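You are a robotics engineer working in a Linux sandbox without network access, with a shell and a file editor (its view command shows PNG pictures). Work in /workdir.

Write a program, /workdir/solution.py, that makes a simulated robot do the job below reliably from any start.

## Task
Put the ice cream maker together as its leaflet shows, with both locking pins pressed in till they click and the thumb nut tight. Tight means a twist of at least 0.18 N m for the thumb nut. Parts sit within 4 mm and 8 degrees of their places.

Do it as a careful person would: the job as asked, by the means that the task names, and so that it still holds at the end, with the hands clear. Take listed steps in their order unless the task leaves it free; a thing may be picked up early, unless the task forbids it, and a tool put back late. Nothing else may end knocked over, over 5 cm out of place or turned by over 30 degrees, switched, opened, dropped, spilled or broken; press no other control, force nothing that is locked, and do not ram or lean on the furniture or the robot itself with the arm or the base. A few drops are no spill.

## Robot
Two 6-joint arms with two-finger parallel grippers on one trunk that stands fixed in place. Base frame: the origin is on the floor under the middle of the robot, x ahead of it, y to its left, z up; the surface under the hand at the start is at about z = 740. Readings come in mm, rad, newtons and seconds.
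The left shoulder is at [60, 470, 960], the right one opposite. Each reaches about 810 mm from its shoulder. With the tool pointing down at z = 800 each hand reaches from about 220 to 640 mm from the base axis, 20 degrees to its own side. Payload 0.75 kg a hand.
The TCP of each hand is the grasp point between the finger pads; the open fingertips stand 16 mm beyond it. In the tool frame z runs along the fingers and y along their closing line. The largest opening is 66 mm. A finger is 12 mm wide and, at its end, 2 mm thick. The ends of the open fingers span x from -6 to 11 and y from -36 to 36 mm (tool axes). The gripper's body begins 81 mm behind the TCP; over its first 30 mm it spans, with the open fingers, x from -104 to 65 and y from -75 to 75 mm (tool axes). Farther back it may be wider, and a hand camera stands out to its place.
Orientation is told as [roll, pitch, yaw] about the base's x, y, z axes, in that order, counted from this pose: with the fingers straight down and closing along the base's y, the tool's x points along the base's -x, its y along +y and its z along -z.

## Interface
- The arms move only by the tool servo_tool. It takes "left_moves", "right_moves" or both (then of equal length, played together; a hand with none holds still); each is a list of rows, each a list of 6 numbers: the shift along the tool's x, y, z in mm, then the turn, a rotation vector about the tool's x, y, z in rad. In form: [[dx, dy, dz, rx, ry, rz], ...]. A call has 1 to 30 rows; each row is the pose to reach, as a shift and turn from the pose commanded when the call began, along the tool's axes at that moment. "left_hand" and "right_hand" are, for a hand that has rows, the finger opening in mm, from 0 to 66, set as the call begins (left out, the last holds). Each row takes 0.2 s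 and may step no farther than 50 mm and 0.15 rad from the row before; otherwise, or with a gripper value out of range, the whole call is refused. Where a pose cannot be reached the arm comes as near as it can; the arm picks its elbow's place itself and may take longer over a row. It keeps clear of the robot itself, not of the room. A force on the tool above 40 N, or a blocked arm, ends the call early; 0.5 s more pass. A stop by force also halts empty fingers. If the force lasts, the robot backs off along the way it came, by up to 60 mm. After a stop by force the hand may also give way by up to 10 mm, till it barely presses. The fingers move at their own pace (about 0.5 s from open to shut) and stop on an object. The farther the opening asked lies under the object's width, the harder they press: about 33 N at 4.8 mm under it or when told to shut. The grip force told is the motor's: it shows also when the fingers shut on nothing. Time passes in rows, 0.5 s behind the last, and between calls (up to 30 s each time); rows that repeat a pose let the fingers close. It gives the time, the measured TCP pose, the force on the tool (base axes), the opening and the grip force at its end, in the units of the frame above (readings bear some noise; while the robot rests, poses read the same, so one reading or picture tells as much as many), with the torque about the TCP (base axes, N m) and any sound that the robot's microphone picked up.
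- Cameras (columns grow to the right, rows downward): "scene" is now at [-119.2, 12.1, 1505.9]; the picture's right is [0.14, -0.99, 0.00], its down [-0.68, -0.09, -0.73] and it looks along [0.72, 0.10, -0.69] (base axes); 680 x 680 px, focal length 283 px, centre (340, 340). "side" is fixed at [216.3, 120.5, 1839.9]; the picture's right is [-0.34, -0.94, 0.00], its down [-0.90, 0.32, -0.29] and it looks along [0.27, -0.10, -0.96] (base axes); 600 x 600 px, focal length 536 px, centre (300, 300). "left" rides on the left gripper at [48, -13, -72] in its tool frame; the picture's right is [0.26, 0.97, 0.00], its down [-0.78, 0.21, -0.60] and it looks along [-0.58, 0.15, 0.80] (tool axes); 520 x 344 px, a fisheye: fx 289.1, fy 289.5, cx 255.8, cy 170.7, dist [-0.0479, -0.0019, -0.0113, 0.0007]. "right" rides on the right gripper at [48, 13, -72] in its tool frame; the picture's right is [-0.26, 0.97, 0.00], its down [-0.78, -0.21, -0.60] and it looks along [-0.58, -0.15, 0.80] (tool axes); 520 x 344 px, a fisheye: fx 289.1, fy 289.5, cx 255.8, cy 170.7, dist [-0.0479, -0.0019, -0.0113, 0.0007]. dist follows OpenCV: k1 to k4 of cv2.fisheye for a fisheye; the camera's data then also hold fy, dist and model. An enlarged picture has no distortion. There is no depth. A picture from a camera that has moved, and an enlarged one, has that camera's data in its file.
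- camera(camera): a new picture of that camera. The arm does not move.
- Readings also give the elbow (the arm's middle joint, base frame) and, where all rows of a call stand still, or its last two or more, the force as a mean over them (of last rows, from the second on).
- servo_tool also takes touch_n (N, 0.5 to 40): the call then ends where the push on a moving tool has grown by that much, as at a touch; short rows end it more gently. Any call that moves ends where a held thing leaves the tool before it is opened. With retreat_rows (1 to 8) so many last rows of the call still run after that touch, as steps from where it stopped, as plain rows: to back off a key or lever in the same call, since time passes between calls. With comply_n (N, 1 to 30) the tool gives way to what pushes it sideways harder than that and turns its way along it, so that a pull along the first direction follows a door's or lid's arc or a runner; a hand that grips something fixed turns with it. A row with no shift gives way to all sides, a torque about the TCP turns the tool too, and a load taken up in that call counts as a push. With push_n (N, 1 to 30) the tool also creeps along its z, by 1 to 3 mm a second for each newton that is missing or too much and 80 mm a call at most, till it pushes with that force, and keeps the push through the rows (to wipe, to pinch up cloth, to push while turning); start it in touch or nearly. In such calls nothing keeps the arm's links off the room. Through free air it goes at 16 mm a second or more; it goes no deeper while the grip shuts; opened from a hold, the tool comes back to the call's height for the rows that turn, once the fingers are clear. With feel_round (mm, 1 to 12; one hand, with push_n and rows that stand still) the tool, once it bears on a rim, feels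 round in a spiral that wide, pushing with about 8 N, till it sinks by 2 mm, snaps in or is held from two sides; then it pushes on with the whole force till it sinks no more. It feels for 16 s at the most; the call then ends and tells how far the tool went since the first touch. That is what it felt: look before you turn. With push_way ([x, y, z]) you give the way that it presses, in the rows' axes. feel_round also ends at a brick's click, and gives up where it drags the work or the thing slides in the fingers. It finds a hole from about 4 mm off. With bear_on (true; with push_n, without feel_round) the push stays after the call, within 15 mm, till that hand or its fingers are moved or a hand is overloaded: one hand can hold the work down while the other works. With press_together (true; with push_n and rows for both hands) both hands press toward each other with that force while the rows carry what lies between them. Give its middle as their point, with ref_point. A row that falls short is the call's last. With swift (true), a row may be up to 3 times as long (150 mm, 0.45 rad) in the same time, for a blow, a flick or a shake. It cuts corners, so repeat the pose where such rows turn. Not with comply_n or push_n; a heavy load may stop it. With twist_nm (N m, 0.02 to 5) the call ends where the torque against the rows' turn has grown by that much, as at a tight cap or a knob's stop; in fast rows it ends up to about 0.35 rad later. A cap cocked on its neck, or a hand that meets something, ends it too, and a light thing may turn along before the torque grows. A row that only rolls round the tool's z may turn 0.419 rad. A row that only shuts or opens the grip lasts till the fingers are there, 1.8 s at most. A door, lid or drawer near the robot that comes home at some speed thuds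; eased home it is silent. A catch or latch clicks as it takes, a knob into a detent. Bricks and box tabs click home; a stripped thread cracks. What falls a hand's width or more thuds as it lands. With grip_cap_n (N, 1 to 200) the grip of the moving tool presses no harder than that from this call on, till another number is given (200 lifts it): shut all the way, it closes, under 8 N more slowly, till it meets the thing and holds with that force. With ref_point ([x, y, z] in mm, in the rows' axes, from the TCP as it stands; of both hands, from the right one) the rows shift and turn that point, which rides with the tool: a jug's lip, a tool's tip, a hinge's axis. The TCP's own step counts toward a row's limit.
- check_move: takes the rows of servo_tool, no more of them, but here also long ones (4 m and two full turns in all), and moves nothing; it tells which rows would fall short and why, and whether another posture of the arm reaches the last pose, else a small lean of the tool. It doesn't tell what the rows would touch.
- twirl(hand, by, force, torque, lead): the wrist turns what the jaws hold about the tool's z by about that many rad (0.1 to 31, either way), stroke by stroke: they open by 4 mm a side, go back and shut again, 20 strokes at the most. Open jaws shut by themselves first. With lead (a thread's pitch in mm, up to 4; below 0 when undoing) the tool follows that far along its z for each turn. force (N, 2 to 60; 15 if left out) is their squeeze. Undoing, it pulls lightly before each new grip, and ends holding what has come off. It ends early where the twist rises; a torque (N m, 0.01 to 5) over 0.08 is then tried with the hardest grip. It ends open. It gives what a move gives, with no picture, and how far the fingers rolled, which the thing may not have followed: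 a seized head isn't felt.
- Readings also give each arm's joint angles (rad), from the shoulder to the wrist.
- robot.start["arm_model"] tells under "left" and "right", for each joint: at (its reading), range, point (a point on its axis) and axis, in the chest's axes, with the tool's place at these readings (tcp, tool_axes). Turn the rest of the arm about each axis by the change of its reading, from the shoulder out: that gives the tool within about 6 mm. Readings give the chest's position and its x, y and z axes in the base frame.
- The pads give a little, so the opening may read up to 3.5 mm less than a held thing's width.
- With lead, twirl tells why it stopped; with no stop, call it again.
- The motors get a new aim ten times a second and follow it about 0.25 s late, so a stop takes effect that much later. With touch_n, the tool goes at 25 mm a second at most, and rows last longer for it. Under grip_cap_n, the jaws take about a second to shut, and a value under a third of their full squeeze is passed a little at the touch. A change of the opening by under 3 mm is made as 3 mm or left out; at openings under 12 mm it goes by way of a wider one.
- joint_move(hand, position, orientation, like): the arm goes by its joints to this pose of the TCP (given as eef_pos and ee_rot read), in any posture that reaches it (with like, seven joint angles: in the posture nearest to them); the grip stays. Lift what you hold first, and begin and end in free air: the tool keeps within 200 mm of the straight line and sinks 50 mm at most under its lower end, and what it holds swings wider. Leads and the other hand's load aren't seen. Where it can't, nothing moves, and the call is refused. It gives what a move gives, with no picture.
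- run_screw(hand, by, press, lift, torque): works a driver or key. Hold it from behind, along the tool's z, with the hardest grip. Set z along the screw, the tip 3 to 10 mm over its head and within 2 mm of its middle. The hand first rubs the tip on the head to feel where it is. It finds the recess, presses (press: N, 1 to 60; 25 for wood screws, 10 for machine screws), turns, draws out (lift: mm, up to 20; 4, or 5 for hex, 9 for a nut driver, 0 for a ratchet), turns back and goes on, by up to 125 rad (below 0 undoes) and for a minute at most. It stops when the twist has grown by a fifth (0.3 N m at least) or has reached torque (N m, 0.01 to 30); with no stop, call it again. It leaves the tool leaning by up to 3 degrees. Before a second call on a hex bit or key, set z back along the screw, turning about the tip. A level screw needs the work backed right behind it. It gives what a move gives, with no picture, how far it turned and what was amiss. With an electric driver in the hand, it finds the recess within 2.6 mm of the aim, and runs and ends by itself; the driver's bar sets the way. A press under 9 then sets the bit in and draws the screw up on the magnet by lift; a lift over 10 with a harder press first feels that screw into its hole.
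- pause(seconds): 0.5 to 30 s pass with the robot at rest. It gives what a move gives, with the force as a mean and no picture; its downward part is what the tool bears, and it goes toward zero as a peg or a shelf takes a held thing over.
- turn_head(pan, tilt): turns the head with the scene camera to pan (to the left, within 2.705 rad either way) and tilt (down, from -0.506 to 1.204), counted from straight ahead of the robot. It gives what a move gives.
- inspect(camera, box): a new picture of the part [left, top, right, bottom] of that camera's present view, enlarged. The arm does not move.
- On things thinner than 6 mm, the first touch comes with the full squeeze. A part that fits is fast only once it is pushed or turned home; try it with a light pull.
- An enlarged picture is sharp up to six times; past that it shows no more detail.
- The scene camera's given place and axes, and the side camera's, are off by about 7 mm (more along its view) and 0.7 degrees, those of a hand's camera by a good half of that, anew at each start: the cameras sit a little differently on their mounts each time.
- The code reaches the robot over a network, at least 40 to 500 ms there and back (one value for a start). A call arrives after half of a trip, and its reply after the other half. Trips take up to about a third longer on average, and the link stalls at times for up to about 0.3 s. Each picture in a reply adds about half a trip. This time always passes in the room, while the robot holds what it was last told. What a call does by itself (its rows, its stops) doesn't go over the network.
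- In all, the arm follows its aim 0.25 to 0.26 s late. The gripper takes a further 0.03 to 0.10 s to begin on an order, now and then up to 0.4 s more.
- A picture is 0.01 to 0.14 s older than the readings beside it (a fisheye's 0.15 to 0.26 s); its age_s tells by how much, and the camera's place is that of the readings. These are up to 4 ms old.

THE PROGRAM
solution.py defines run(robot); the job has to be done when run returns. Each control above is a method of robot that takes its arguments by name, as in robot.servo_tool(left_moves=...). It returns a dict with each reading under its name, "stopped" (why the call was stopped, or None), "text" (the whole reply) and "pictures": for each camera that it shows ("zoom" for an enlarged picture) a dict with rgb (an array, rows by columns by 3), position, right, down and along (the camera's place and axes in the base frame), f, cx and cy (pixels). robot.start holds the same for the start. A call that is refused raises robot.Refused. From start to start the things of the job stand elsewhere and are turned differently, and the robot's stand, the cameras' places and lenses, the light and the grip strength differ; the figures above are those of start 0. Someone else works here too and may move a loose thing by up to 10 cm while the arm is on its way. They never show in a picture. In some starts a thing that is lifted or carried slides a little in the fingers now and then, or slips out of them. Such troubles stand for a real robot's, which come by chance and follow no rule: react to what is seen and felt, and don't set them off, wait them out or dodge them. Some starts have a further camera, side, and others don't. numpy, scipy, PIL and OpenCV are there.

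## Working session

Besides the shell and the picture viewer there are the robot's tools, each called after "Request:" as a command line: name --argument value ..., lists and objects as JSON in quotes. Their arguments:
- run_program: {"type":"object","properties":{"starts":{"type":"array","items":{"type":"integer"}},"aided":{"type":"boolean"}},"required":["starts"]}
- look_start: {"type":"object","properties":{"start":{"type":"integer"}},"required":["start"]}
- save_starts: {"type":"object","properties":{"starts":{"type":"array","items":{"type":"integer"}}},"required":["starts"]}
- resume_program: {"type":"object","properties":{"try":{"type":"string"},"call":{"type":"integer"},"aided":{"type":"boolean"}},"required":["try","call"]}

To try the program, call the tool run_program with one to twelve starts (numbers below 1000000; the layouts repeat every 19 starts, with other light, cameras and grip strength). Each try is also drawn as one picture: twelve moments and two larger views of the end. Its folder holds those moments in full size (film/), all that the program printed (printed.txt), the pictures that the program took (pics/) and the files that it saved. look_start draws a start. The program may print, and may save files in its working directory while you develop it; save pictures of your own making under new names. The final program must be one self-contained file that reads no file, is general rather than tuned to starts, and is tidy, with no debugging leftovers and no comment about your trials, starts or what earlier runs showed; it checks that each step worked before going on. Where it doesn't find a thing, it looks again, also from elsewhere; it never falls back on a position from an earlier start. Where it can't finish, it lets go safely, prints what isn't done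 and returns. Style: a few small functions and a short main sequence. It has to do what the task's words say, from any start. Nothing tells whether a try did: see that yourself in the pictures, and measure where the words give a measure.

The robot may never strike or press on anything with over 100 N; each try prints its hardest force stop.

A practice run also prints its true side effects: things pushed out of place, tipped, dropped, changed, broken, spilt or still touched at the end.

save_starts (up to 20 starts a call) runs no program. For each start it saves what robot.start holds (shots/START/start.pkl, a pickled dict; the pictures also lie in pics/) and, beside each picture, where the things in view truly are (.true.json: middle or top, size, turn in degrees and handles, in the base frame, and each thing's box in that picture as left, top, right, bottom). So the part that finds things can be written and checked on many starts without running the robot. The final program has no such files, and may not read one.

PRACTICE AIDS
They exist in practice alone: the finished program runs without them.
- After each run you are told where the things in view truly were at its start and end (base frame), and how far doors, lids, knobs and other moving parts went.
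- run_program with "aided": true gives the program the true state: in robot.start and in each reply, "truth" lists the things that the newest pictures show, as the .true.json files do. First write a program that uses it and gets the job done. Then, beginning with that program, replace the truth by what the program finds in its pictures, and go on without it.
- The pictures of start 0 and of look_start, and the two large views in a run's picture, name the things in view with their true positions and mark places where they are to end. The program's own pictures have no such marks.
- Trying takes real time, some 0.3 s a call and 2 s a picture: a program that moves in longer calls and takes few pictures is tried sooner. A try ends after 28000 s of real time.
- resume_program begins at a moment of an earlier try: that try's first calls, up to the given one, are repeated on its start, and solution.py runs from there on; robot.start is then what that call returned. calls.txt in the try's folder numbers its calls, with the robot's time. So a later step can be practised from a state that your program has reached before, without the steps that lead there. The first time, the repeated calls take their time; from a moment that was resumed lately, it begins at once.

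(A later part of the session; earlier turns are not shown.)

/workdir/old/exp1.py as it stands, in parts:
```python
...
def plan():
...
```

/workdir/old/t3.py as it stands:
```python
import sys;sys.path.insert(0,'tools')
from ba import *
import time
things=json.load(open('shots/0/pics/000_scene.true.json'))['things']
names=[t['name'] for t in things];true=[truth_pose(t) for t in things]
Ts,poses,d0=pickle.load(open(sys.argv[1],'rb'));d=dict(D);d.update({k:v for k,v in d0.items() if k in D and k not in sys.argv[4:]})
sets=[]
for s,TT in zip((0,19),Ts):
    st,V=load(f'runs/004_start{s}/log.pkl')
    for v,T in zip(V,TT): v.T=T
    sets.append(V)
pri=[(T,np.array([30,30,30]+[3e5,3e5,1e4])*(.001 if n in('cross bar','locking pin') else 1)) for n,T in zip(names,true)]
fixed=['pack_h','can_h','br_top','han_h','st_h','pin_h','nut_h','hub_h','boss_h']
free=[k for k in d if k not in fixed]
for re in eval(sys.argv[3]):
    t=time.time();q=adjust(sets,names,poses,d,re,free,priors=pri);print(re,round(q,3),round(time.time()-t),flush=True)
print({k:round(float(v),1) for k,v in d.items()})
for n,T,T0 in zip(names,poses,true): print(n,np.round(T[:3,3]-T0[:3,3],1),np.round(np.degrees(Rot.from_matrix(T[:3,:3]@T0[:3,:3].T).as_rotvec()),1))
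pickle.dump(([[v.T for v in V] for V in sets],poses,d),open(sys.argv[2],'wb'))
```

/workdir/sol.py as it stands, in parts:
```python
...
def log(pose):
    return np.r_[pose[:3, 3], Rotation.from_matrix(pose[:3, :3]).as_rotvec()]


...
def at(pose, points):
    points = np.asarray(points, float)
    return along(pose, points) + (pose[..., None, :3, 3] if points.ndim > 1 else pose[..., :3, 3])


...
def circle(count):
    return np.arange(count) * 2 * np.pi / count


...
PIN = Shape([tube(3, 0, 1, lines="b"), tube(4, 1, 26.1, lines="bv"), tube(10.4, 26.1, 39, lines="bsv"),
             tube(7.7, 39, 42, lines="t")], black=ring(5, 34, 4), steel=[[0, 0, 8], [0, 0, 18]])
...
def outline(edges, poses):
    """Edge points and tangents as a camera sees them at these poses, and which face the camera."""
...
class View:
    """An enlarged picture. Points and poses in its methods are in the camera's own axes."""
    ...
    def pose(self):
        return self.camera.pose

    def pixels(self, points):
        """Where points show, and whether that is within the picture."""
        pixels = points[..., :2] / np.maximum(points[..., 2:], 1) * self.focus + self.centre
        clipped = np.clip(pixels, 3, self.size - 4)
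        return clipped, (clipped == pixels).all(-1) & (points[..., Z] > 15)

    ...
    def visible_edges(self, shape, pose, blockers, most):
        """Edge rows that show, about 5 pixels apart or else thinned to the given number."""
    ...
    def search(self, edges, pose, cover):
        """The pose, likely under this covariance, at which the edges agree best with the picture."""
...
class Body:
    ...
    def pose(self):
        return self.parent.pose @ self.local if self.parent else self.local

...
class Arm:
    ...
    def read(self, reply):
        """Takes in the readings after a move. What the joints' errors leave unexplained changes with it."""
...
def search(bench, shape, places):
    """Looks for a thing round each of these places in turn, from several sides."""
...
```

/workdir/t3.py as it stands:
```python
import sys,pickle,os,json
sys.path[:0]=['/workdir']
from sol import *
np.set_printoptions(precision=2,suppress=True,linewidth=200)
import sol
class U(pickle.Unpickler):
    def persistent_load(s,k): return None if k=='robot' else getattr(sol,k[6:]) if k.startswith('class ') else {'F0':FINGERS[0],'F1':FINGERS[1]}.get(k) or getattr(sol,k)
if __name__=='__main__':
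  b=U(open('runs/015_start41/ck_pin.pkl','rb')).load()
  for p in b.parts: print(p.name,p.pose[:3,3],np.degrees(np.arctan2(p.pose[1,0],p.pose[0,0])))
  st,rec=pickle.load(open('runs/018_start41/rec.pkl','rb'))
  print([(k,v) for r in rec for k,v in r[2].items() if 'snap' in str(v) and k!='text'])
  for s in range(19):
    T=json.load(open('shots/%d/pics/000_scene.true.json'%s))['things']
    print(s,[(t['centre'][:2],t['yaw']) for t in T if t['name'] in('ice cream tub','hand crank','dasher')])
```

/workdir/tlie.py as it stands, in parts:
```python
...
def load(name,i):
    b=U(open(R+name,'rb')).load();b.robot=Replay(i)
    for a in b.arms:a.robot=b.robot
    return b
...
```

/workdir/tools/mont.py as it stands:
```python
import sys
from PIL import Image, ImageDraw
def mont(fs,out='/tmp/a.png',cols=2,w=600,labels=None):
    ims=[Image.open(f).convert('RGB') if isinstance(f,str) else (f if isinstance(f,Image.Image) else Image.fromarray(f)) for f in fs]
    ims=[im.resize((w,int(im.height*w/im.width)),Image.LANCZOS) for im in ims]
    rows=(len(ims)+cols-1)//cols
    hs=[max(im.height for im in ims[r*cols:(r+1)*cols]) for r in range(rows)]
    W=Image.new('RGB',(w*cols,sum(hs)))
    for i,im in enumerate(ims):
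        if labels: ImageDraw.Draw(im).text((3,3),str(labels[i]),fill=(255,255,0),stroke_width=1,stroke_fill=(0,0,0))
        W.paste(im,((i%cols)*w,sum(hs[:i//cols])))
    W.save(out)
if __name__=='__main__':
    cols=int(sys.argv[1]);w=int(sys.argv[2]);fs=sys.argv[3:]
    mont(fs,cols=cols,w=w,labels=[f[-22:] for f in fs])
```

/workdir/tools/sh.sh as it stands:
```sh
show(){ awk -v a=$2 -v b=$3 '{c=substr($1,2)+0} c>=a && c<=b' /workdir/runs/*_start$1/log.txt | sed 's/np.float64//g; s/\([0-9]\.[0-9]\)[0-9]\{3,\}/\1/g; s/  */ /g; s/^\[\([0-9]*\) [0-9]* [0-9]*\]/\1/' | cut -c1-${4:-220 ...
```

```bash
cd /workdir; . tools/sh.sh; for s in 171 190 195; do echo == $s; show $s 300 1300 170 | grep "LOOK locking\|Trouble:\|SEATED\|TEXT\|plan left locking.*w 20\|SINK locking pin (12" | awk '/SINK/{if(n++<1)print;next} /LOOK/{if(m++<2)print;next} /plan/{p=$0;next} {print p;print;n=0;m=0}' | head -50; done
```

```text
== 171

320 Trouble: no dasher is to be seen

373 Trouble: no dasher is to be seen

426 Trouble: no dasher is to be seen

479 Trouble: no dasher is to be seen

532 Trouble: no dasher is to be seen

585 Trouble: no dasher is to be seen

314 SEATED cross bar [ 0.3 -0.3 -0.7 0.2 0.1 -0. ]
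359 LOOK locking pin [-2.2 -2.9 42.1 -0.8 2.3 -0.1] base [ -0. 0.3 147.7 0.3 0.9 179.9] hand [ 29.5 -0.5 -28.7 92.6 0.4 -154.2] 
362 LOOK locking pin [ 1.2 -2.4 31.3 0.5 -1.3 -0.4] base [ -0.1 0.3 147.9 0.3 1. 179.8] hand [ 28.9 -0.4 -29.1 -90.5 0.1 155.5] 
372 SINK locking pin (12.8,) True [ 0.4 1.8 11.6 0.5 -0.4 0.1]
347 plan left locking pin [404. 346. 755.] cost 3.82 w 20.40 30.40 pitch 60 q [-0.7 0.4 2.3 1. 0.6 -2.2] [-0.6 0.7 1.4 -1.2 1.1 -1.2] 10.4s
379 SEATED locking pin [ 1.2 -0.1 10.6 0.4 -1.1 -0. ]
383 LOOK locking pin [ 1.2 0.4 10.5 1.1 -1.2 0. ] base [312.5 18. 739.9 0.1 -0.2 176. ] hand 
347 plan left locking pin [404. 346. 755.] cost 3.82 w 20.40 30.40 pitch 60 q [-0.7 0.4 2.3 1. 0.6 -2.2] [-0.6 0.7 1.4 -1.2 1.1 -1.2] 10.4s
396 TEXT servo_tool ["left joints allow a turn about the tool's z of: [2.967, -2.967]", 'heard: snap']
431 LOOK locking pin [ 4.7 1.5 46. -0.4 -0.5 -0.9] base [ 0.2 -0.2 148.1 0.2 0.8 179.9] hand [ 24.5 -0.3 -27.9 0. -59.9 0.2] 
434 LOOK locking pin [ 1.8 -1.1 30.3 -0.4 -0.2 -0. ] base [ 0.3 -0.2 148.2 0.1 0.7 179.9] hand [ 24.4 -0.3 -27.9 -0.1 -59.8 0.1] 
420 plan left locking pin [389. 322. 755.] cost 4.08 w 20.40 30.40 pitch 60 q [-0.1 0.4 2.4 -1.2 0.4 2.2] [-1.6 0.5 1.7 1.1 1.3 1. ] 6.4s
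512 Trouble: the locking pin does not go in
546 LOOK locking pin [ 3.1 1.2 49.2 1.6 -1.1 -0.6] base [ -0.7 -0.2 148.4 -0.1 -0.5 -179.8] hand [ 25.6 0.5 -27.4 1.2 -60.8 0.9] 
549 LOOK locking pin [ 0.9 -0.8 30.8 -0.5 -0.4 0.3] base [ -0.7 -0.2 148.3 -0.3 -0.5 -179.6] hand [ 25.6 0.5 -27.5 1.2 -60.7 0.9] 
583 SINK locking pin (12.8,) False [-1.1 1.7 14.8 0.7 0.6 -0.1]
535 plan left locking pin [395. 317. 749.] cost 3.76 w 20.40 30.40 pitch 60 q [-0.2 0.4 2.2 -0.6 0.5 1.6] [-1.6 0.5 1.7 1.1 1.3 1. ] 12.3s
656 Trouble: the locking pin does not go in
688 LOOK locking pin [-0.5 4.5 48.3 1.3 -0.5 0.6] base [ 1.1 -1. 148.2 -0.4 -0.3 -180. ] hand [ 25.9 0.4 -27. 1.1 -60.2 0.7] 
691 LOOK locking pin [ 1.4 0.2 31. -0. -0. 0. ] base [ 1.3 -1. 148.3 0.2 0.2 180. ] hand [ 25.7 0.5 -27.1 1.2 -59.9 0.7] 
735 SINK locking pin (12.8,) False [-1.2 1. 15. 0.3 0.4 -0. ]
677 plan left locking pin [390. 322. 757.] cost 3.92 w 20.40 30.40 pitch 60 q [-0.1 0.4 2.3 -1.2 0.5 2.3] [-1.6 0.5 1.7 1.1 1.3 1. ] 7.7s
810 Trouble: the locking pin does not go in
843 LOOK locking pin [ 1. 4.3 50.1 1.4 -0.3 0.1] base [ 1.3 -1. 148.3 -0.1 -0.1 -180. ] hand [ 25. 0.5 -27.9 1.2 -60. 0.7] 
846 LOOK locking pin [ 0.7 -0.1 30.6 -0.3 -0. 0.3] base [ 1.4 -1. 148.3 -0. -0.1 -180. ] hand [ 25. 0.4 -28. 1.1 -59.8 0.7] 
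912 SINK locking pin (12.8,) False [-1. 1.6 15.1 0.6 0.6 -0.2]
831 plan left locking pin [391. 322. 757.] cost 3.92 w 20.40 30.40 pitch 60 q [-0.1 0.4 2.3 -1.2 0.5 2.3] [-1.6 0.5 1.7 1.1 1.3 1. ] 5.9s
983 Trouble: the locking pin does not go in
1015 LOOK locking pin [-3.7 4.1 49.7 1.8 6. -0. ] base [ 1.4 -0.9 148.3 -0. 0. 179.9] hand [ 22.6 0.4 -32.7 1.1 -53.5 0.5] 
1018 LOOK locking pin [ 1.4 -0.5 31.9 -0.3 0.1 0.3] base [ 1.4 -0.9 148.3 -0.1 0. 180. ] hand [ 22.3 0.3 -32.8 0.9 -53.1 0.4] 
1004 plan left locking pin [392. 321. 757.] cost 3.91 w 20.40 30.40 pitch 60 q [-0.1 0.4 2.3 -1.2 0.5 2.3] [-1.6 0.5 1.7 1.1 1.3 1. ] 8.8s
1098 Trouble: the locking pin does not go in
1130 LOOK locking pin [ 3.6 2.4 45.2 1.5 -0.7 -0.4] base [ -0.1 0.2 148.3 -0. 0. -179.8] hand [ 25.4 0.5 -27.9 1.4 -59.9 0.7] 
1133 LOOK locking pin [ 0.6 -0.8 31.8 -0.4 -0.2 0.1] base [ -0.1 0.3 148.3 -0.2 -0. -179.7] hand [ 25.3 0.5 -27.8 1.4 -59.8 0.7] 
1180 SINK locking pin (12.8,) False [-1.1 1.2 15.3 0.7 0.5 -0.1]
1119 plan left locking pin [392. 320. 757.] cost 3.91 w 20.40 30.40 pitch 60 q [-0.1 0.4 2.3 -1.2 0.5 2.3] [-1.6 0.5 1.7 1.1 1.3 1. ] 7.9s
1243 SEATED locking pin [-2.5 -0.1 6.3 -0.7 0.9 0.3]
== 190

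322 SEATED cross bar [-0.9 0.1 -0.8 -0.3 -0.2 -0.2]
366 LOOK locking pin [ 1.1 0.5 52. 1.5 -0.1 0.1] base [ -0.8 0.1 147.2 -0.4 -0.1 -0.3] hand [ 24. 0.1 -27.5 1. -59.7 0.5] 
369 LOOK locking pin [-0.3 2. 29.6 -0.3 0.2 -0.1] base [ -0.6 0. 147.5 -0.4 -0.1 -0.3] hand [ 24. 0.1 -27.6 1.1 -59.7 0.5] 
380 SINK locking pin (12.8,) False [-1.2 1. 14.1 0.5 0.4 -0.1]
354 plan left locking pin [390. 321. 757.] cost 3.94 w 20.40 30.40 pitch 60 q [-0.1 0.4 2.3 -1.2 0.5 2.3] [-1.6 0.5 1.7 1.1 1.3 1. ] 12.1s
453 Trouble: the locking pin does not go in
495 LOOK locking pin [ 3.6 -1. 49.9 -1.6 -0.1 0.2] base [ 4.5 -0.1 147.4 -0.4 -0. -0.4] hand [ 23.8 0.2 -27.5 -80. -17.4 138.9] 
498 LOOK locking pin [ 0.5 -2.1 31.7 -0.1 0.1 0.2] base [ 4.9 -0.1 147.7 -0.3 -0.2 -0.5] hand [ 23.9 0.3 -27.5 -80.1 -17.4 138.8] 
485 plan left locking pin [468. 383. 756.] cost 5.31 w 20.40 25.40 pitch 60 q [-0.4 0.9 1.3 0.3 1.4 -2.5] [-0.6 0.7 1.4 -1.2 1.1 -1.2] 5.0s
579 Trouble: the locking pin does not go in
621 LOOK locking pin [-1.9 -1. 51.9 1. 3.3 -0.4] base [ 3.2 0.7 148.1 -0. 0.1 0.1] hand [ 26.1 -1.4 -25.7 -93.7 1.7 153.3] 
624 LOOK locking pin [ 1.9 -0.6 33.9 -0.2 -1. -0.4] base [ 3.2 0.8 148.1 -0.1 0.1 -0. ] hand [ 26.1 -1.1 -25.9 92.4 -0.7 -154.4] 
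635 SINK locking pin (12.8,) True [-0.3 1.7 11.8 0.5 -0.3 0.1]
611 plan left locking pin [467. 378. 756.] cost 3.50 w 20.40 30.40 pitch 60 q [-0.4 0.8 1.4 0.2 1.3 -2.5] [-0.6 0.7 1.4 -1.2 1.1 -1.2] 11.5s
642 SEATED locking pin [ 1.3 -0.4 10. 0.2 -1.4 -0.1]
646 LOOK locking pin [ 0.8 2.3 9.2 3.7 -0.8 0.5] base [311.1 17.5 739.7 -0.1 -0.2 176.3] hand 
611 plan left locking pin [467. 378. 756.] cost 3.50 w 20.40 30.40 pitch 60 q [-0.4 0.8 1.4 0.2 1.3 -2.5] [-0.6 0.7 1.4 -1.2 1.1 -1.2] 11.5s
658 TEXT servo_tool ["left joints allow a turn about the tool's z of: [3.142, -2.967]", 'heard: snap']
669 LOOK locking pin [-1.6 2.2 50.6 -0.5 -4.1 -0.2] base [ -1. 0.5 147.7 0.3 0.2 0. ] hand [ 26. -1.1 -24.3 -0.5 -63.4 -0.2] 
672 LOOK locking pin [-0.6 0.9 32.3 -0.4 0.7 -0.3] base [ -1. 0.5 147.4 -0.1 0.2 0.2] hand [ 26.1 -1. -24.5 -0.5 -63.3 -0.1] 
685 SINK locking pin (12.8,) False [-1.4 -1.5 14.8 -0.3 0.6 0.3]
659 plan left locking pin [409. 351. 750.] cost 3.67 w 20.40 30.40 pitch 60 q [-0.6 0.4 2.2 0.6 0.5 -1.6] [-0.9 0.4 1.9 -1.3 1. -1. ] 10.5s
773 Trouble: the locking pin does not go in
803 LOOK locking pin [ 2.1 -4.1 48.5 -1.5 -3.7 0.3] base [ 0.9 -0.3 147.3 -0. -0.1 -0.1] hand [ 27. -1.5 -24.6 -1. -63.5 -0.5] 
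806 LOOK locking pin [-0.1 3.8 31.3 -0.2 -0.2 -0.7] base [ 0.6 -0.1 147.2 -0.1 -0. 0. ] hand [ 27.5 -1.4 -24.8 -1.1 -63.9 -0.6] 
818 SINK locking pin (12.8,) False [-1.3 -1.3 15.1 -0.5 0.6 0.2]
793 plan left locking pin [403. 350. 756.] cost 3.95 w 20.40 30.40 pitch 60 q [-0.7 0.4 2.3 1.2 0.5 -2.3] [-0.9 0.4 1.9 -1.3 1. -1. ] 6.2s
906 Trouble: the locking pin does not go in
939 LOOK locking pin [ 0.9 -3.4 46.4 -1.1 -3.5 0.6] base [ 1.1 -0.8 147.1 -0.4 -0.2 -0.2] hand [ 25.9 -1.4 -25.4 -0.5 -63.2 -0.4] 
942 LOOK locking pin [-1. 3. 33.4 0.7 1.5 -0.5] base [ 0.6 -0.6 147. -0.6 -0.1 0. ] hand [ 25.7 -0.9 -25.8 0.2 -62. 0.1] 
952 SINK locking pin (12.8,) True [ 0.6 -2. 10.7 -0.6 0.3 0.4]
928 plan left locking pin [407. 353. 748.] cost 3.68 w 20.40 30.40 pitch 60 q [-0.5 0.4 2.2 0.5 0.5 -1.5] [-0.9 0.4 1.9 -1.3 1. -0.9] 10.3s
960 SEATED locking pin [ 1.6 -2.9 4.6 -2.3 -4. 0.4]
963 LOOK locking pin [ 1.1 -2.6 6. -3.3 -3.7 -0.2] base [306.4 17.9 739.8 -0. -0.2 174.7] hand 
928 plan left locking pin [407. 353. 748.] cost 3.68 w 20.40 30.40 pitch 60 q [-0.5 0.4 2.2 0.5 0.5 -1.5] [-0.9 0.4 1.9 -1.3 1. -0.9] 10.3s
978 TEXT servo_tool ["left joints allow a turn about the tool's z of: [3.84, -2.269]", 'heard: snap']
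928 plan left locking pin [407. 353. 748.] cost 3.68 w 20.40 30.40 pitch 60 q [-0.5 0.4 2.2 0.5 0.5 -1.5] [-0.9 0.4 1.9 -1.3 1. -0.9] 10.3s
1012 SEATED crank [-1. 0.4 -0.3 -0.3 6.1 -1. ]
928 plan left locking pin [407. 353. 748.] cost 3.68 w 20.40 30.40 pitch 60 q [-0.5 0.4 2.2 0.5 0.5 -1.5] [-0.9 0.4 1.9 -1.3 1. -0.9] 10.3s
1042 SEATED thumb nut [ 0.3 0.5 5.6 0.1 -0. 2.2]
== 195

334 SEATED cross bar [-1.5 0.6 -0.5 -0.2 -0.1 -0. ]
356 LOOK locking pin [-0.5 -1. 54.4 0.3 -0.7 0.3] base [ -1.8 0.6 147.4 -0.2 -0.2 -0.1] hand [ 24.5 0.2 -28. -50.6 -44.2 87.5] 
359 LOOK locking pin [ 3.1 -3. 32.5 -0.1 -0.3 -0.3] base [ -1.7 0.6 147.5 -0.1 -0.2 -0. ] hand [ 24.4 0.2 -27.8 -50.5 -44.1 87.5] 
392 SINK locking pin (12.8,) False [ 1.3 1.4 15.2 0.5 -0.8 -0. ]
345 plan left locking pin [443. 371. 756.] cost 4.05 w 20.40 25.40 pitch 60 q [ 0. 0.6 1.7 -0.4 1.1 2.1] [-1.6 0.4 2. 1.2 1.2 0.9] 11.3s
464 Trouble: the locking pin does not go in
507 LOOK locking pin [-0.9 2.3 49.3 1.2 3.6 0.3] base [ 1.7 0.9 147.8 -0.1 -0.4 0. ] hand [ 28.4 -0.5 -18.7 -107.3 0.9 144.3] 
510 LOOK locking pin [ 1.1 -0.4 33.8 0.2 -1.3 -0.2] base [ 1.8 1. 147.9 -0. -0.3 0. ] hand [ 28.4 -0.1 -19.8 -105.5 0.7 145.7] 
523 SINK locking pin (12.8,) True [-0.2 1.1 12.5 0.4 -0.2 0.3]
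497 plan left locking pin [440. 285. 750.] cost 3.34 w 20.40 30.40 pitch 70 q [-0.6 0.5 1.9 0.2 0.7 -1.2] [-0.6 0.4 2.2 -1.5 1.2 -0.7] 13.2s
530 SEATED locking pin [-1.2 2.1 5.7 2.2 2.6 0.3]
534 LOOK locking pin [ 1.4 0.9 6.2 1.1 -0.8 -0.3] base [310.6 11.9 739.8 -0.2 -0.1 126.8] hand 
497 plan left locking pin [440. 285. 750.] cost 3.34 w 20.40 30.40 pitch 70 q [-0.6 0.5 1.9 0.2 0.7 -1.2] [-0.6 0.4 2.2 -1.5 1.2 -0.7] 13.2s
548 TEXT servo_tool ["left joints allow a turn about the tool's z of: [1.745, -4.189]", 'heard: snap']
583 LOOK locking pin [-1.2 -3. 46.5 0.6 3.3 -0.6] base [ 0.8 0.9 148. 0.1 -0.3 0.1] hand [ 24.6 0. -26.9 -93.4 0.8 153.2] 
586 LOOK locking pin [ 0.3 0.6 32.2 -0.4 -0.4 0.2] base [ 0.8 1.1 148.3 0.2 -0.2 0. ] hand [ 24.9 0.3 -27.5 -92.6 -0.1 154.1] 
595 SINK locking pin (12.8,) True [ 0.2 0.1 11.6 0.5 -0.4 0.1]
571 plan left locking pin [419. 259. 757.] cost 3.88 w 20.40 30.40 pitch 60 q [-0.2 0.5 2.1 -1. 0.6 2.1] [-0.8 0.8 1.2 -1.2 1.1 -1.4] 7.4s
602 SEATED locking pin [ 0.4 1.3 9.8 1.6 -0.6 0.5]
606 LOOK locking pin [-1.2 1.9 9.9 2.6 1.2 0.2] base [310.5 11.7 739.8 -0.1 -0.1 126.7] hand 
571 plan left locking pin [419. 259. 757.] cost 3.88 w 20.40 30.40 pitch 60 q [-0.2 0.5 2.1 -1. 0.6 2.1] [-0.8 0.8 1.2 -1.2 1.1 -1.4] 7.4s
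621 TEXT servo_tool ["right joints allow a turn about the tool's z of: [2.793, -3.316]", 'heard: snap']
571 plan left locking pin [419. 259. 757.] cost 3.88 w 20.40 30.40 pitch 60 q [-0.2 0.5 2.1 -1. 0.6 2.1] [-0.8 0.8 1.2 -1.2 1.1 -1.4] 7.4s
653 SEATED crank [-1.2 0.3 2.5 -0.1 6. 0.6]
571 plan left locking pin [419. 259. 757.] cost 3.88 w 20.40 30.40 pitch 60 q [-0.2 0.5 2.1 -1. 0.6 2.1] [-0.8 0.8 1.2 -1.2 1.1 -1.4] 7.4s
683 SEATED thumb nut [-0.8 -0.9 5.5 0.6 -0.7 -0.1]
```

```bash
cd /workdir; . tools/sh.sh; show 190 366 440 200 | grep " pic " | head -24; P=$(show 190 391 406 | grep " pic " | awk '{print $3}' | uniq | xargs printf "runs/037_start190/v%03d.jpg "); python3 tools/mont.py 2 640 $P
```

```text
366 pic 99 left f521 tub 0.66 [-0.4 0.5 0.5 -0. -0. 0.3]
366 pic 99 left f521 cross bar 0.84 [ 0.1 0.1 -0.5 -0.1 -0.1 -0.1]
366 pic 99 left f521 locking pin 0.75 [-0.6 -0. 0.6 1.1 0.2 0. ]
366 pic 100 scene f1656 tub 0.72 [ 0.3 -0.2 0. 0. -0. -0.2]
366 pic 100 scene f1656 cross bar 0.92 [-0.1 -0.2 0.2 -0. 0.1 -0. ]
369 pic 101 left f520 tub 0.68 [-0.2 0.2 -0.1 0. -0. 0. ]
369 pic 101 left f520 cross bar 0.90 [ 0.2 -0.2 0.3 0.1 -0. 0. ]
369 pic 101 left f520 locking pin 0.71 [-0.1 -0. -0.1 0. 0.1 -0. ]
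369 pic 102 scene f1656 tub 0.74 [ 0.1 -0.1 0. 0. -0. -0.1]
369 pic 102 scene f1656 cross bar 0.94 [-0. 0.1 0.1 -0. 0. -0.1]
391 pic 103 left f521 tub 0.68 [-0.3 0.7 -0.2 0. 0.1 0.1]
391 pic 103 left f521 locking pin 0.73 [ 0.1 -0. 0. -0.1 -0.7 0. ]
391 pic 104 scene f1656 tub 0.77 [ 0.2 -0.4 0. 0. -0. -0. ]
406 pic 105 left f520 tub 0.65 [-0.2 0.3 -0.1 -0. 0.1 0.1]
406 pic 105 left f520 locking pin 0.76 [ 0.2 -0. 0. -0.2 -0.9 0. ]
406 pic 106 scene f1671 tub 0.78 [ 0.1 -0.2 0. 0. -0. -0. ]
422 pic 107 left f519 tub 0.63 [-0.4 0.4 -0.4 0. 0.1 -0. ]
422 pic 107 left f519 locking pin 0.77 [ 0.2 -0. 0.1 -0.1 -0.7 0. ]
422 pic 108 scene f1656 tub 0.77 [ 0.1 -0.1 0. 0. -0. -0. ]
439 pic 109 left f516 tub 0.64 [-0. 0.1 -0.2 0.1 -0.2 0.2]
439 pic 109 left f516 locking pin 0.76 [ 0.6 -0. 0.3 -0.1 -2.1 0. ]
439 pic 110 scene f1656 tub 0.78 [ 0.2 0. 0. 0. -0. -0.1]
```

View /tmp/a.png

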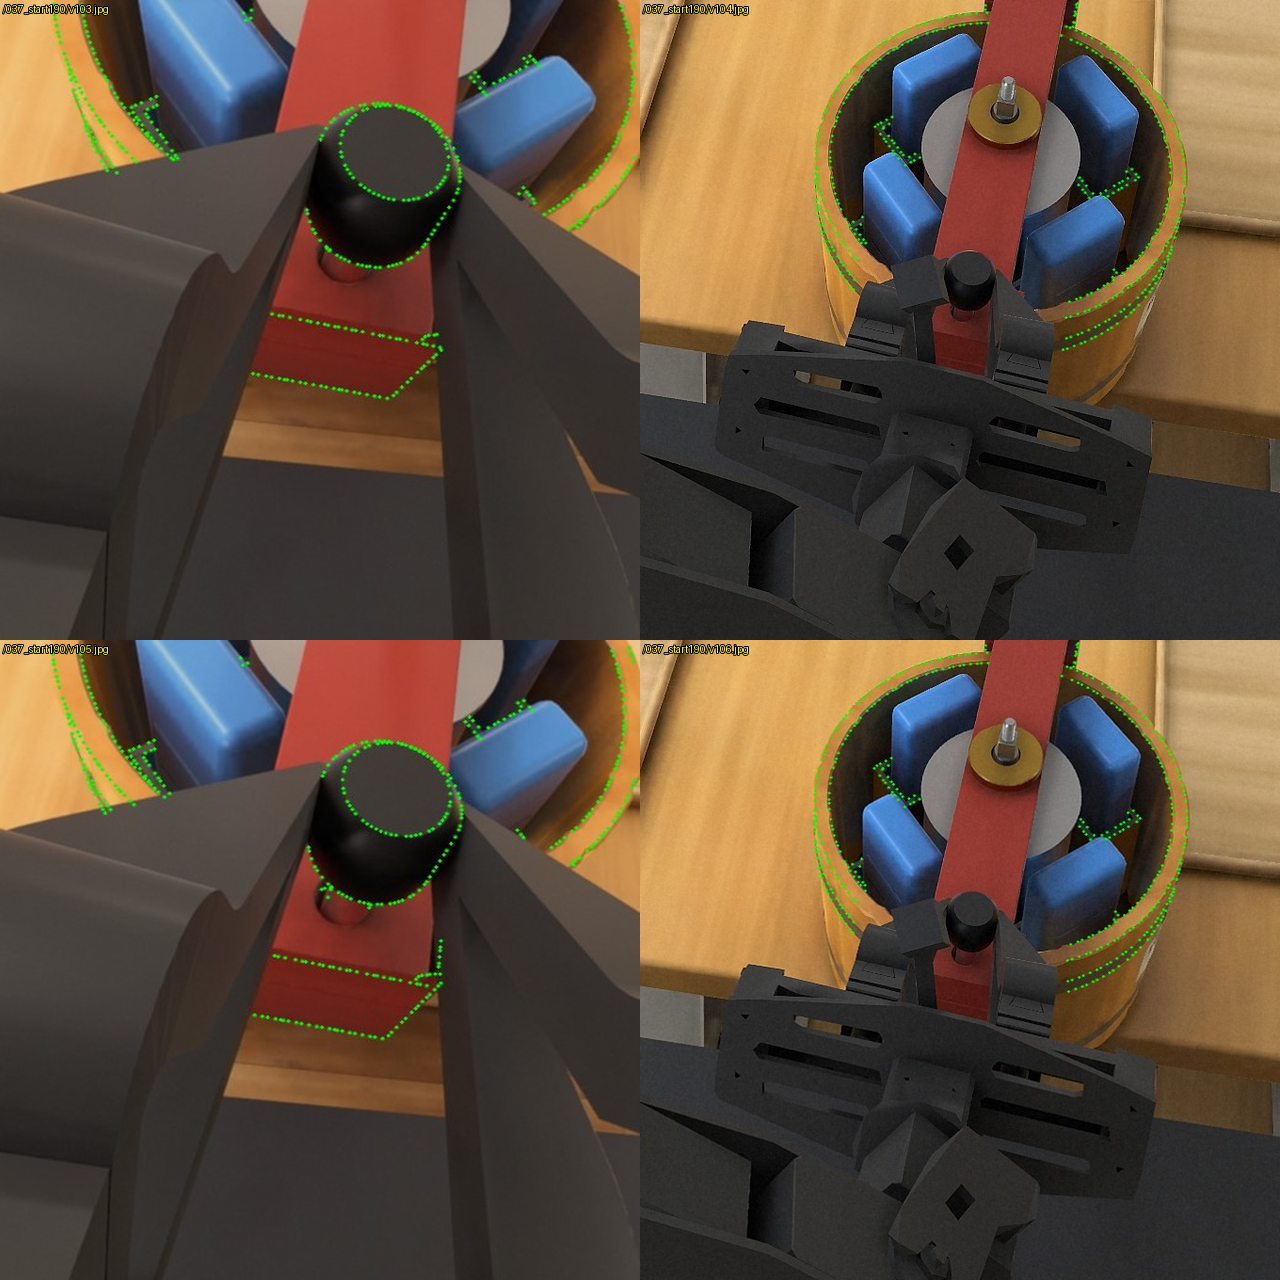

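```bash
cd /workdir; cat > /tmp/pinstat.py <<'E'
import glob,re,sys
import numpy as np
rows=[]
for f in sorted(glob.glob('runs/03[3-9]_start*/log.txt')):
    s=int(re.search(r'start(\d+)',f).group(1));L=open(f).read().split('\n')
    cur=None
    for i,l in enumerate(L):
        if 'plan' in l and 'locking pin' in l and ' w 20.4' in l: plan=l
        if 'LOOK locking pin' in l and cur is None and re.search(r'hand \[',l):
            base=l[l.index('base'):l.index('hand')];cur=dict(base=base,n=0,seq='',first=None)
        if cur is not None:
            m=re.search(r'(SINK|RUB) locking pin \((\d+\.?\d*)[^)]*\) (\w+) (\[.*\])',l.replace('np.float64(','').replace('),',','))
            if m and float(m.group(2))<14:
                cur['seq']+=m.group(1)[0].lower() if m.group(3)=='False' else m.group(1)[0]
                if cur['first'] is None: cur['first']=m.group(4)
                cur['last']=m.group(4)
            if 'SEATED locking' in l or 'Trouble:' in l:
                rows.append((s%19,s,cur['seq'],cur['first'],cur.get('last'),re.sub(' +',' ',cur['base'])[:24],re.sub(' +',' ',plan[plan.rindex('['):plan.rindex(']')+1]),re.search(r'pitch (\d+)',plan).group(1)));cur=None
for r in sorted(rows,key=lambda r:r[:2]):
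    if r[2]: print(r[0],r[1],r[2].ljust(10),re.sub(' +',' ',r[3])[:17].ljust(17),re.sub(' +',' ',r[4])[:17].ljust(17) if len(r[2])>1 else ' '*17,r[5][5:17],r[6],r[7])
E
python3 /tmp/pinstat.py
```

```text
0 171 S          [ 0.4 1.8 11.6 0.                   [ -0. 0.3 14 [-0.6 0.7 1.4 -1.2 1.1 -1.2] 60
0 171 srsrsrsrsr [-1.1 1.7 14.8 0. [-0.2 -0.7 15.6 0 [ -0.7 -0.2  [-1.6 0.5 1.7 1.1 1.3 1. ] 60
0 171 srsrsrsrsr [-1.2 1. 15. 0.3  [ 0. -1.3 15.1 0. [ 1.1 -1. 14 [-1.6 0.5 1.7 1.1 1.3 1. ] 60
0 171 srsrsrsrsr [-1. 1.6 15.1 0.6 [-0.1 -0.1 15.2 0 [ 1.3 -1. 14 [-1.6 0.5 1.7 1.1 1.3 1. ] 60
0 171 srsrsrsR   [-1.1 1.2 15.3 0. [-2.5 -0.3 12. 0. [ -0.1 0.2 1 [-1.6 0.5 1.7 1.1 1.3 1. ] 60
0 190 srsrsrsrsr [-1.2 1. 14.1 0.5 [ 0.8 -0.9 14.4 0 [ -0.8 0.1 1 [-1.6 0.5 1.7 1.1 1.3 1. ] 60
0 190 S          [-0.3 1.7 11.8 0.                   [ 3.2 0.7 14 [-0.6 0.7 1.4 -1.2 1.1 -1.2] 60
0 190 srsrsrsrsr [-1.4 -1.5 14.8 - [-0.7 0.4 14.3 -0 [ -1. 0.5 14 [-0.9 0.4 1.9 -1.3 1. -1. ] 60
0 190 srsrsrsrsr [-1.3 -1.3 15.1 - [-0.4 1.5 14.5 -0 [ 0.9 -0.3 1 [-0.9 0.4 1.9 -1.3 1. -1. ] 60
0 190 S          [ 0.6 -2. 10.7 -0                   [ 1.1 -0.8 1 [-0.9 0.4 1.9 -1.3 1. -0.9] 60
1 153 sR         [-0.8 0.7 12.9 0. [-0.1 0.9 9.9 0.5 [ 0.4 1. 147 [-0.6 0.8 1.4 -1.4 1.2 -1.1] 70
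1 153 S          [ 1.2 0.5 9.9 0.3                   [ -0.6 0.3 1 [-1.6 0.6 1.5 1.1 1.3 1.1] 60
1 191 S          [-0.6 1.2 12.6 0.                   [ 0.9 -0.8 1 [-1.1 0.5 1.5 -0.5 1. 1.3] 30
1 191 srS        [-0.8 -0.4 13.3 - [-1. -0.4 12.5 -0 [ -0.6 -0.6  [-1.6 0.7 1.5 1.1 1.3 1.1] 60
2 154 sR         [ 1. 0.3 11.3 -0. [ 0.8 0.1 9.1 -0. [ -2.3 0.6 1 [-1.4 0.5 1.8 1.1 1.4 0.9] 60
2 154 srsrsrsrS  [-1.8 1. 14.4 0.2 [-0.3 1.7 9.6 -0. [ 0.7 0.7 14 [-1.4 0.8 1.2 1.2 1. 1.4] 60
2 173 S          [-0.9 -0.2 11.2 -                   [ -0. -0.4 1 [-0.5 0.5 1.9 -1.3 1.4 -0.8] 70
2 173 srsrsR     [-1.1 -0.9 14.2 - [-1.3 -0.3 12.5 - [ 0.6 0.1 14 [-1.4 0.8 1.2 1.2 1. 1.4] 60
3 155 sR         [-1.4 0.2 10.8 0. [-1.4 -0.4 8.9 -0 [ -1.2 1.1 1 [-0.6 0.9 1.2 -1.5 1.3 2.1] 80
3 155 srsrsrsrsr [-0.7 -1.6 11.8 - [ 0.2 -1. 12.6 -0 [ 0.3 0.2 14 [-0.6 0.8 1.2 -1.3 1.3 -1.1] 70
3 155 srsrsrsrsr [-0.9 -1.2 11.2 - [ 0.2 -0.1 11.4 - [ 0.3 -0. 14 [-0.6 0.8 1.3 -1.3 1.2 -1.1] 70
3 155 srsrsrsrsr [-0.8 -1.2 12.1 - [-0.9 -0.7 11.4 - [ -0.2 -0.5  [-0.6 0.7 1.4 -1.4 1.2 -1.1] 70
3 155 srsrsR     [-0.9 -1.1 14.3 - [ 0.2 0.3 10.5 0. [ -0.6 -0.2  [-0.6 0.7 1.4 -1.4 1.2 -1.1] 70
3 193 srsR       [-0.3 -1.1 14.5 - [-1.9 0.5 11.9 -0 [ 0.1 0.7 14 [-0.6 0.9 1.2 -1.3 1.4 -1.2] 70
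3 193 S          [-0.4 0.6 11.6 0.                   [ -1. -0.8 1 [-1.2 0.4 1.5 -0.3 1. -2.2] 20
4 175 S          [-0.1 0.8 11.4 0.                   [ 1. 0.8 147 [-1.2 0.6 1.2 -0. 1.4 -2.1] 0
4 175 S          [-0.4 0.5 11.1 0.                   [ 0.7 0.5 14 [-0.5 0.8 1.4 -1.4 1.2 -1.1] 70
5 157 srsrsrsrsr [ 1.3 -0.8 14.6 - [-0.1 -0.6 14.8 - [ 0.9 -0.6 1 [-1.6 0.4 2. 1.2 1.2 0.9] 60
5 157 S          [-0.7 1.3 10.6 0.                   [ -1.7 -0.9  [-1.6 0.4 1.9 1.1 1.3 0.9] 60
5 157 srsrsrsrsr [-1.2 0.5 11. 0.5 [-0.9 -0.5 13.6 0 [ -0.8 -0.7  [-0.8 0.8 1.2 -1.2 1. -1.4] 60
5 157 S          [ 1.2 0.3 10.4 -0                   [ -0.6 -0.6  [-0.7 0.9 1.1 -1.3 1.2 1.9] 70
5 195 srsrsrsrsr [ 1.3 1.4 15.2 0. [-0.4 0.3 14.8 0. [ -1.8 0.6 1 [-1.6 0.4 2. 1.2 1.2 0.9] 60
5 195 S          [-0.2 1.1 12.5 0.                   [ 1.7 0.9 14 [-0.6 0.4 2.2 -1.5 1.2 -0.7] 70
5 195 S          [ 0.2 0.1 11.6 0.                   [ 0.8 0.9 14 [-0.8 0.8 1.2 -1.2 1.1 -1.4] 60
6 158 S          [ 1.6 0.3 10. 0.4                   [ -0.6 0.2 1 [-1.7 0.5 1.8 1.4 1.2 -2.3] 70
6 158 S          [ 1.4 -0.9 10.7 -                   [ 0.2 0.4 14 [-0.6 0.9 1.2 -1.3 1.4 -1.1] 70
6 177 S          [-0.1 1.5 12.8 0.                   [ -0.6 0.8 1 [-0.6 0.9 1.2 -1.3 1.4 -1.1] 70
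6 177 S          [-0.6 -0.5 11.8 -                   [ -0.2 0.5 1 [-0.6 0.9 1.2 -1.3 1.4 -1.1] 70
6 196 srsrsrsR   [-0.9 1.6 14.6 0. [ 0.3 -0.6 12.5 0 [ 0.3 -0.3 1 [-1.6 0.5 1.8 1.2 1.1 1. ] 60
6 196 S          [ 0.7 -1.4 11.5 -                   [ 1.2 -0.3 1 [-0.6 0.8 1.2 -1.3 1.4 -1.1] 70
7 178 S          [ 0.2 -0.2 12. -0                   [ 0. -0.4 14 [-1.4 0.5 1.8 1.2 1.5 -2.3] 70
7 178 S          [ 0. -0.7 12.2 -0                   [ 0.3 0.5 14 [-1.4 0.8 1.2 1.2 1.1 1.4] 60
8 179 S          [-0.3 0.1 12.2 0.                   [ -1.1 -0.8  [-0.6 0.5 1.8 -1.2 1.2 -1. ] 60
8 179 sR         [-0.5 1.2 17.7 0. [ 0.9 0.5 11.4 0. [ -0.5 0.6 1 [-1.4 0.8 1.3 1.5 1. -2. ] 70
9 161 S          [-0.2 -0.8 10.5 -                   [ -0.2 -0.7  [-0.5 0.7 1.6 -1.2 1.5 -0.9] 70
9 161 S          [ 0.8 0.4 9.9 0.2                   [ 0.1 -0.7 1 [-1.4 0.7 1.4 1.3 0.8 1.3] 60
9 180 S          [-0.4 1.4 12.2 0.                   [ -0.1 0.6 1 [-0.5 0.7 1.9 -1.7 1.5 2.6] 90
9 180 srsR       [ 0.9 -0.3 14.4 - [ 0.7 -1.2 12.4 - [ -0.5 0.5 1 [-1.4 0.8 1.2 1.2 1. 1.4] 60
9 199 S          [-0.5 -0.4 12.7 -                   [ 2.3 0.3 14 [-0.5 0.6 1.7 -1.3 1.4 -0.8] 70
9 199 S          [ 1.4 1.6 12.8 0.                   [ 0.6 0.5 14 [-1.4 0.7 1.4 1.3 0.8 1.3] 60
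10 162 S          [ 0.3 0.2 10. 0.2                   [ -0.2 0.6 1 [-0.5 0.7 1.5 -1.4 1.3 -1. ] 70
10 162 S          [ 0.6 -0.4 10.2 -                   [ -0.6 1. 14 [-1.6 0.6 1.5 1.3 1. 1.2] 60
10 200 S          [ 1. 0.1 12.6 0.4                   [ 1.4 -0.8 1 [-0.5 0.6 1.7 -1.5 1.1 -0.9] 70
10 200 S          [ 1.4 -0.5 12.4 -                   [ 0.6 -0.8 1 [-1.6 0.6 1.6 1.3 1. 1.2] 60
11 182 S          [-0.7 0.1 11.2 -0                   [ -0.6 -0.6  [-0.6 0.5 1.9 -1.3 1.3 -0.7] 70
11 182 S          [ 0.2 -0.3 11.2 -                   [ 0.7 -0.3 1 [-1.4 1. 0.9 1.3 1.3 -1.8] 70
12 164 sR         [-0.3 1.3 11. 0.5 [-0.1 0.7 10.7 1. [ -0.4 0.3 1 [-0.6 0.9 1.2 -1.3 1.4 -1.1] 70
12 164 srsR       [-1.6 -0.7 15.1 - [ 0.4 -0.3 8.4 -0 [ -1.1 0.4 1 [-1.6 0.5 1.7 1.2 1.2 1.1] 60
12 202 S          [-1.2 -1.6 10.8 -                   [ -0.5 0.6 1 [-0.5 0.8 1.4 -1.3 1.3 -1.1] 70
12 202 S          [-0.4 -1. 12.7 -0                   [ -0.3 -0.2  [-1.1 0.4 1.6 -0.3 1. -2. ] 20
13 165 S          [ 0.7 1.1 10.3 0.                   [ -0.5 0.5 1 [-0.6 0.8 1.3 -1.4 1.1 2. ] 70
13 165 S          [-1.2 0.5 9.3 -0.                   [ -1.1 -0.1  [-1.6 0.5 1.7 1.1 1.3 1. ] 60
13 203 S          [ 0.5 -1.7 12.4 -                   [ 2.1 0.9 14 [-0.6 0.9 1.2 -1.3 1.3 -1.2] 70
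13 203 S          [-0.9 2. 12.5 0.2                   [ 0.4 0.2 14 [-1.6 0.5 1.8 1.2 1.2 1. ] 60
14 166 sR         [ 0.1 1. 12.3 0.5 [ 0. 0.9 10.6 0.4 [ -1.3 0.1 1 [-0.4 0.6 1.8 -1.4 1.3 -0.9] 70
14 166 srsrsr     [-0. 0.9 15.3 0.4 [-1.4 -0.9 11.6 0 [ 0.4 0.5 14 [-1.2 0.9 0.9 1.1 0.9 1.6] 60
14 166 srsrsrsrsr [ 1.2 1.4 14.9 0. [-1.6 -0.8 17.1 0 [ -0.8 0.6 1 [-1.2 0.9 0.9 1.1 0.9 1.6] 60
14 166 srsrsrsR   [ 0.3 1.6 14.2 0. [-2.5 -0.9 9.5 0. [ 1.7 0.1 14 [-1.2 0.9 0.9 1.1 0.9 1.6] 60
15 186 S          [ 1.3 -1.2 11.9 -                   [ -1.3 1. 14 [-0.5 0.5 1.9 -1.3 1.4 -0.8] 70
15 186 S          [ 0.1 0.7 12.6 0.                   [ 1.1 0.8 14 [-1.4 0.7 1.3 1.3 0.9 1.4] 60
16 187 S          [-0.3 -1.2 12.1 -                   [ -1.3 0.5 1 [-0.6 0.9 1.2 -1.5 1.4 -1.1] 80
16 187 S          [ 0.9 -1.4 11.9 -                   [ 0.8 -0.1 1 [-0.7 0.7 1.3 -1.2 1.1 -1.3] 60
17 188 S          [-1.3 -0.8 12.7 -                   [ 0.8 1. 147 [-0.5 0.9 1.4 -1.7 1.4 2.3] 90
17 188 S          [ 0.9 -0.7 12. -0                   [ -0.7 0.2 1 [-1.6 0.6 1.6 1.2 1.1 1.1] 60
17 207 S          [-0.2 1. 12.5 0.2                   [ 0.6 0.6 14 [-0.5 0.8 1.5 -1.8 1.4 2.3] 90
17 207 S          [ 0.4 2.1 10.1 0.                   [ -0.9 0.2 1 [-1.6 0.6 1.6 1.2 1.1 1.1] 60
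18 189 S          [-0.2 -0.2 11.6 0                   [ -0.9 0.6 1 [-1.6 0.5 1.6 1.1 1.3 1. ] 60
18 189 S          [-0.4 -0.8 12.8 -                   [ -0.1 0.3 1 [-0.6 0.7 1.4 -1.3 1. -1.2] 60
```

```bash
cd /workdir; . tools/sh.sh; cat > /tmp/pinpics.py <<'E'
import sys,pickle,cv2,numpy as np
sys.path.insert(0,'/workdir')
from t3 import *
out=[]
for a in sys.argv[1:]:
    s,n=a.split(':');n=int(n);R=[d for d in sorted(__import__('glob').glob('/workdir/runs/*_start'+s))][-1]
    st,rec=pickle.load(open(R+'/rec.pkl','rb'));TR=pickle.load(open(R+'/tracks.pkl','rb'))
    pics=[r[2]['pictures']['zoom'] for r in rec if r[0]=='inspect'];p=pics[n-1];p={**p,'rgb':cv2.imdecode(p['rgb'],1)}
    v=View(p,None);t=[t for t in TR if t[0]==n and t[2]=='PIN'][-1];pose=t[4]
    c=v.pixels(at(pose,[0,0,22]))[0];h=36*v.focus/pose[2,3]*1.1;k=420/(2*h)
    M=np.array([[k,0,-k*(c[0]-h)],[0,k,-k*(c[1]-h)]]);im=cv2.warpAffine(p['rgb'],M,(420,420),flags=cv2.INTER_CUBIC);raw=im.copy()
    E=v.visible_edges(PIN,pose,[],400)
    for u in v.pixels(outline(E,pose)[0])[0]: cv2.circle(im,tuple(int(x*8) for x in M@np.r_[u,1]),9,(0,255,0),-1,cv2.LINE_AA,3)
    cv2.putText(im,a+' %.2f'%t[3],(3,15),0,0.5,(255,255,0));out.append(im)
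while len(out)%3: out.append(out[0]*0)
cv2.imwrite('/tmp/a.png',np.vstack([np.hstack(out[i:i+3]) for i in range(0,len(out),3)])[...,::-1])
E
grep "pic.*left.*locking pin" runs/037_start171/log.txt | awk '{print $1,$5,$10}' | tr '\n' ';' | cut -c1-900; echo; grep "pic.*left.*locking pin" runs/037_start195/log.txt | awk '{print $1,$5,$10}' | tr '\n' ';' | cut -c1-600; python3 /tmp/pinpics.py 190:98 190:99 190:101 190:103 190:107 190:109
```

```text
[17 4 0.88;[17 5 0.76;[17 6 0.83;[17 7 0.87;[17 4 0.68;[17 5 0.59;[17 6 0.80;[17 7 0.60;[325 90 0.72;[325 91 0.80;[325 92 0.97;[325 93 0.63;[325 90 0.83;[325 91 0.77;[325 92 0.83;[325 93 0.83;[327 95 0.84;[329 96 0.92;[347 97 0.77;[349 98 0.79;[351 99 0.84;[359 100 0.65;[362 102 0.67;[379 104 0.77;[383 106 0.62;[399 108 0.79;[401 109 0.81;[420 110 0.78;[422 111 0.77;[424 112 0.82;[431 113 0.65;[434 115 0.71;[451 117 0.74;[466 119 0.67;[483 121 0.68;[499 123 0.73;[535 128 0.67;[537 129 0.70;[539 130 0.73;[546 131 0.73;[549 133 0.69;[565 135 0.67;[594 137 0.72;[609 139 0.68;[624 141 0.70;[643 143 0.70;[679 148 0.70;[681 149 0.78;[688 150 0.69;[691 152 0.71;[707 154 0.71;[723 156 0.71;[746 158 0.69;[760 160 0.73;[780 162 0.73;[795 164 0.73;[833 169 0.75;[835 170 0.79;[843 171 0.73;[846 173 0.68;[861 175 0.70;[876 177 0.70;[891 179 0.66;[923 181 0.67;[938 183 0.67;[953 185 0.68;[969 187 0.68

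[17 4 0.94;[17 5 0.97;[17 6 0.82;[17 7 0.94;[17 4 0.76;[17 5 0.83;[17 6 0.82;[17 7 0.80;[345 99 0.85;[345 100 0.87;[345 101 0.86;[345 102 0.91;[345 99 0.94;[345 100 0.97;[345 101 0.97;[345 102 0.95;[347 104 0.78;[349 105 0.80;[356 106 0.74;[359 108 0.68;[377 110 0.68;[403 112 0.66;[423 114 0.69;[437 116 0.69;[452 118 0.69;[497 123 0.75;[497 124 0.82;[497 125 0.75;[497 126 0.84;[497 123 0.80;[497 124 0.84;[497 125 0.74;[497 126 0.74;[499 128 0.78;[501 129 0.83;[507 130 0.73;[510 132 0.64;[530 134 0.78;[534 136 0.72;[552 138 0.70;[554 139 0.67;[574 140 0.80;[576 141 0.80;[583 142 0.65;[586 144 0
```

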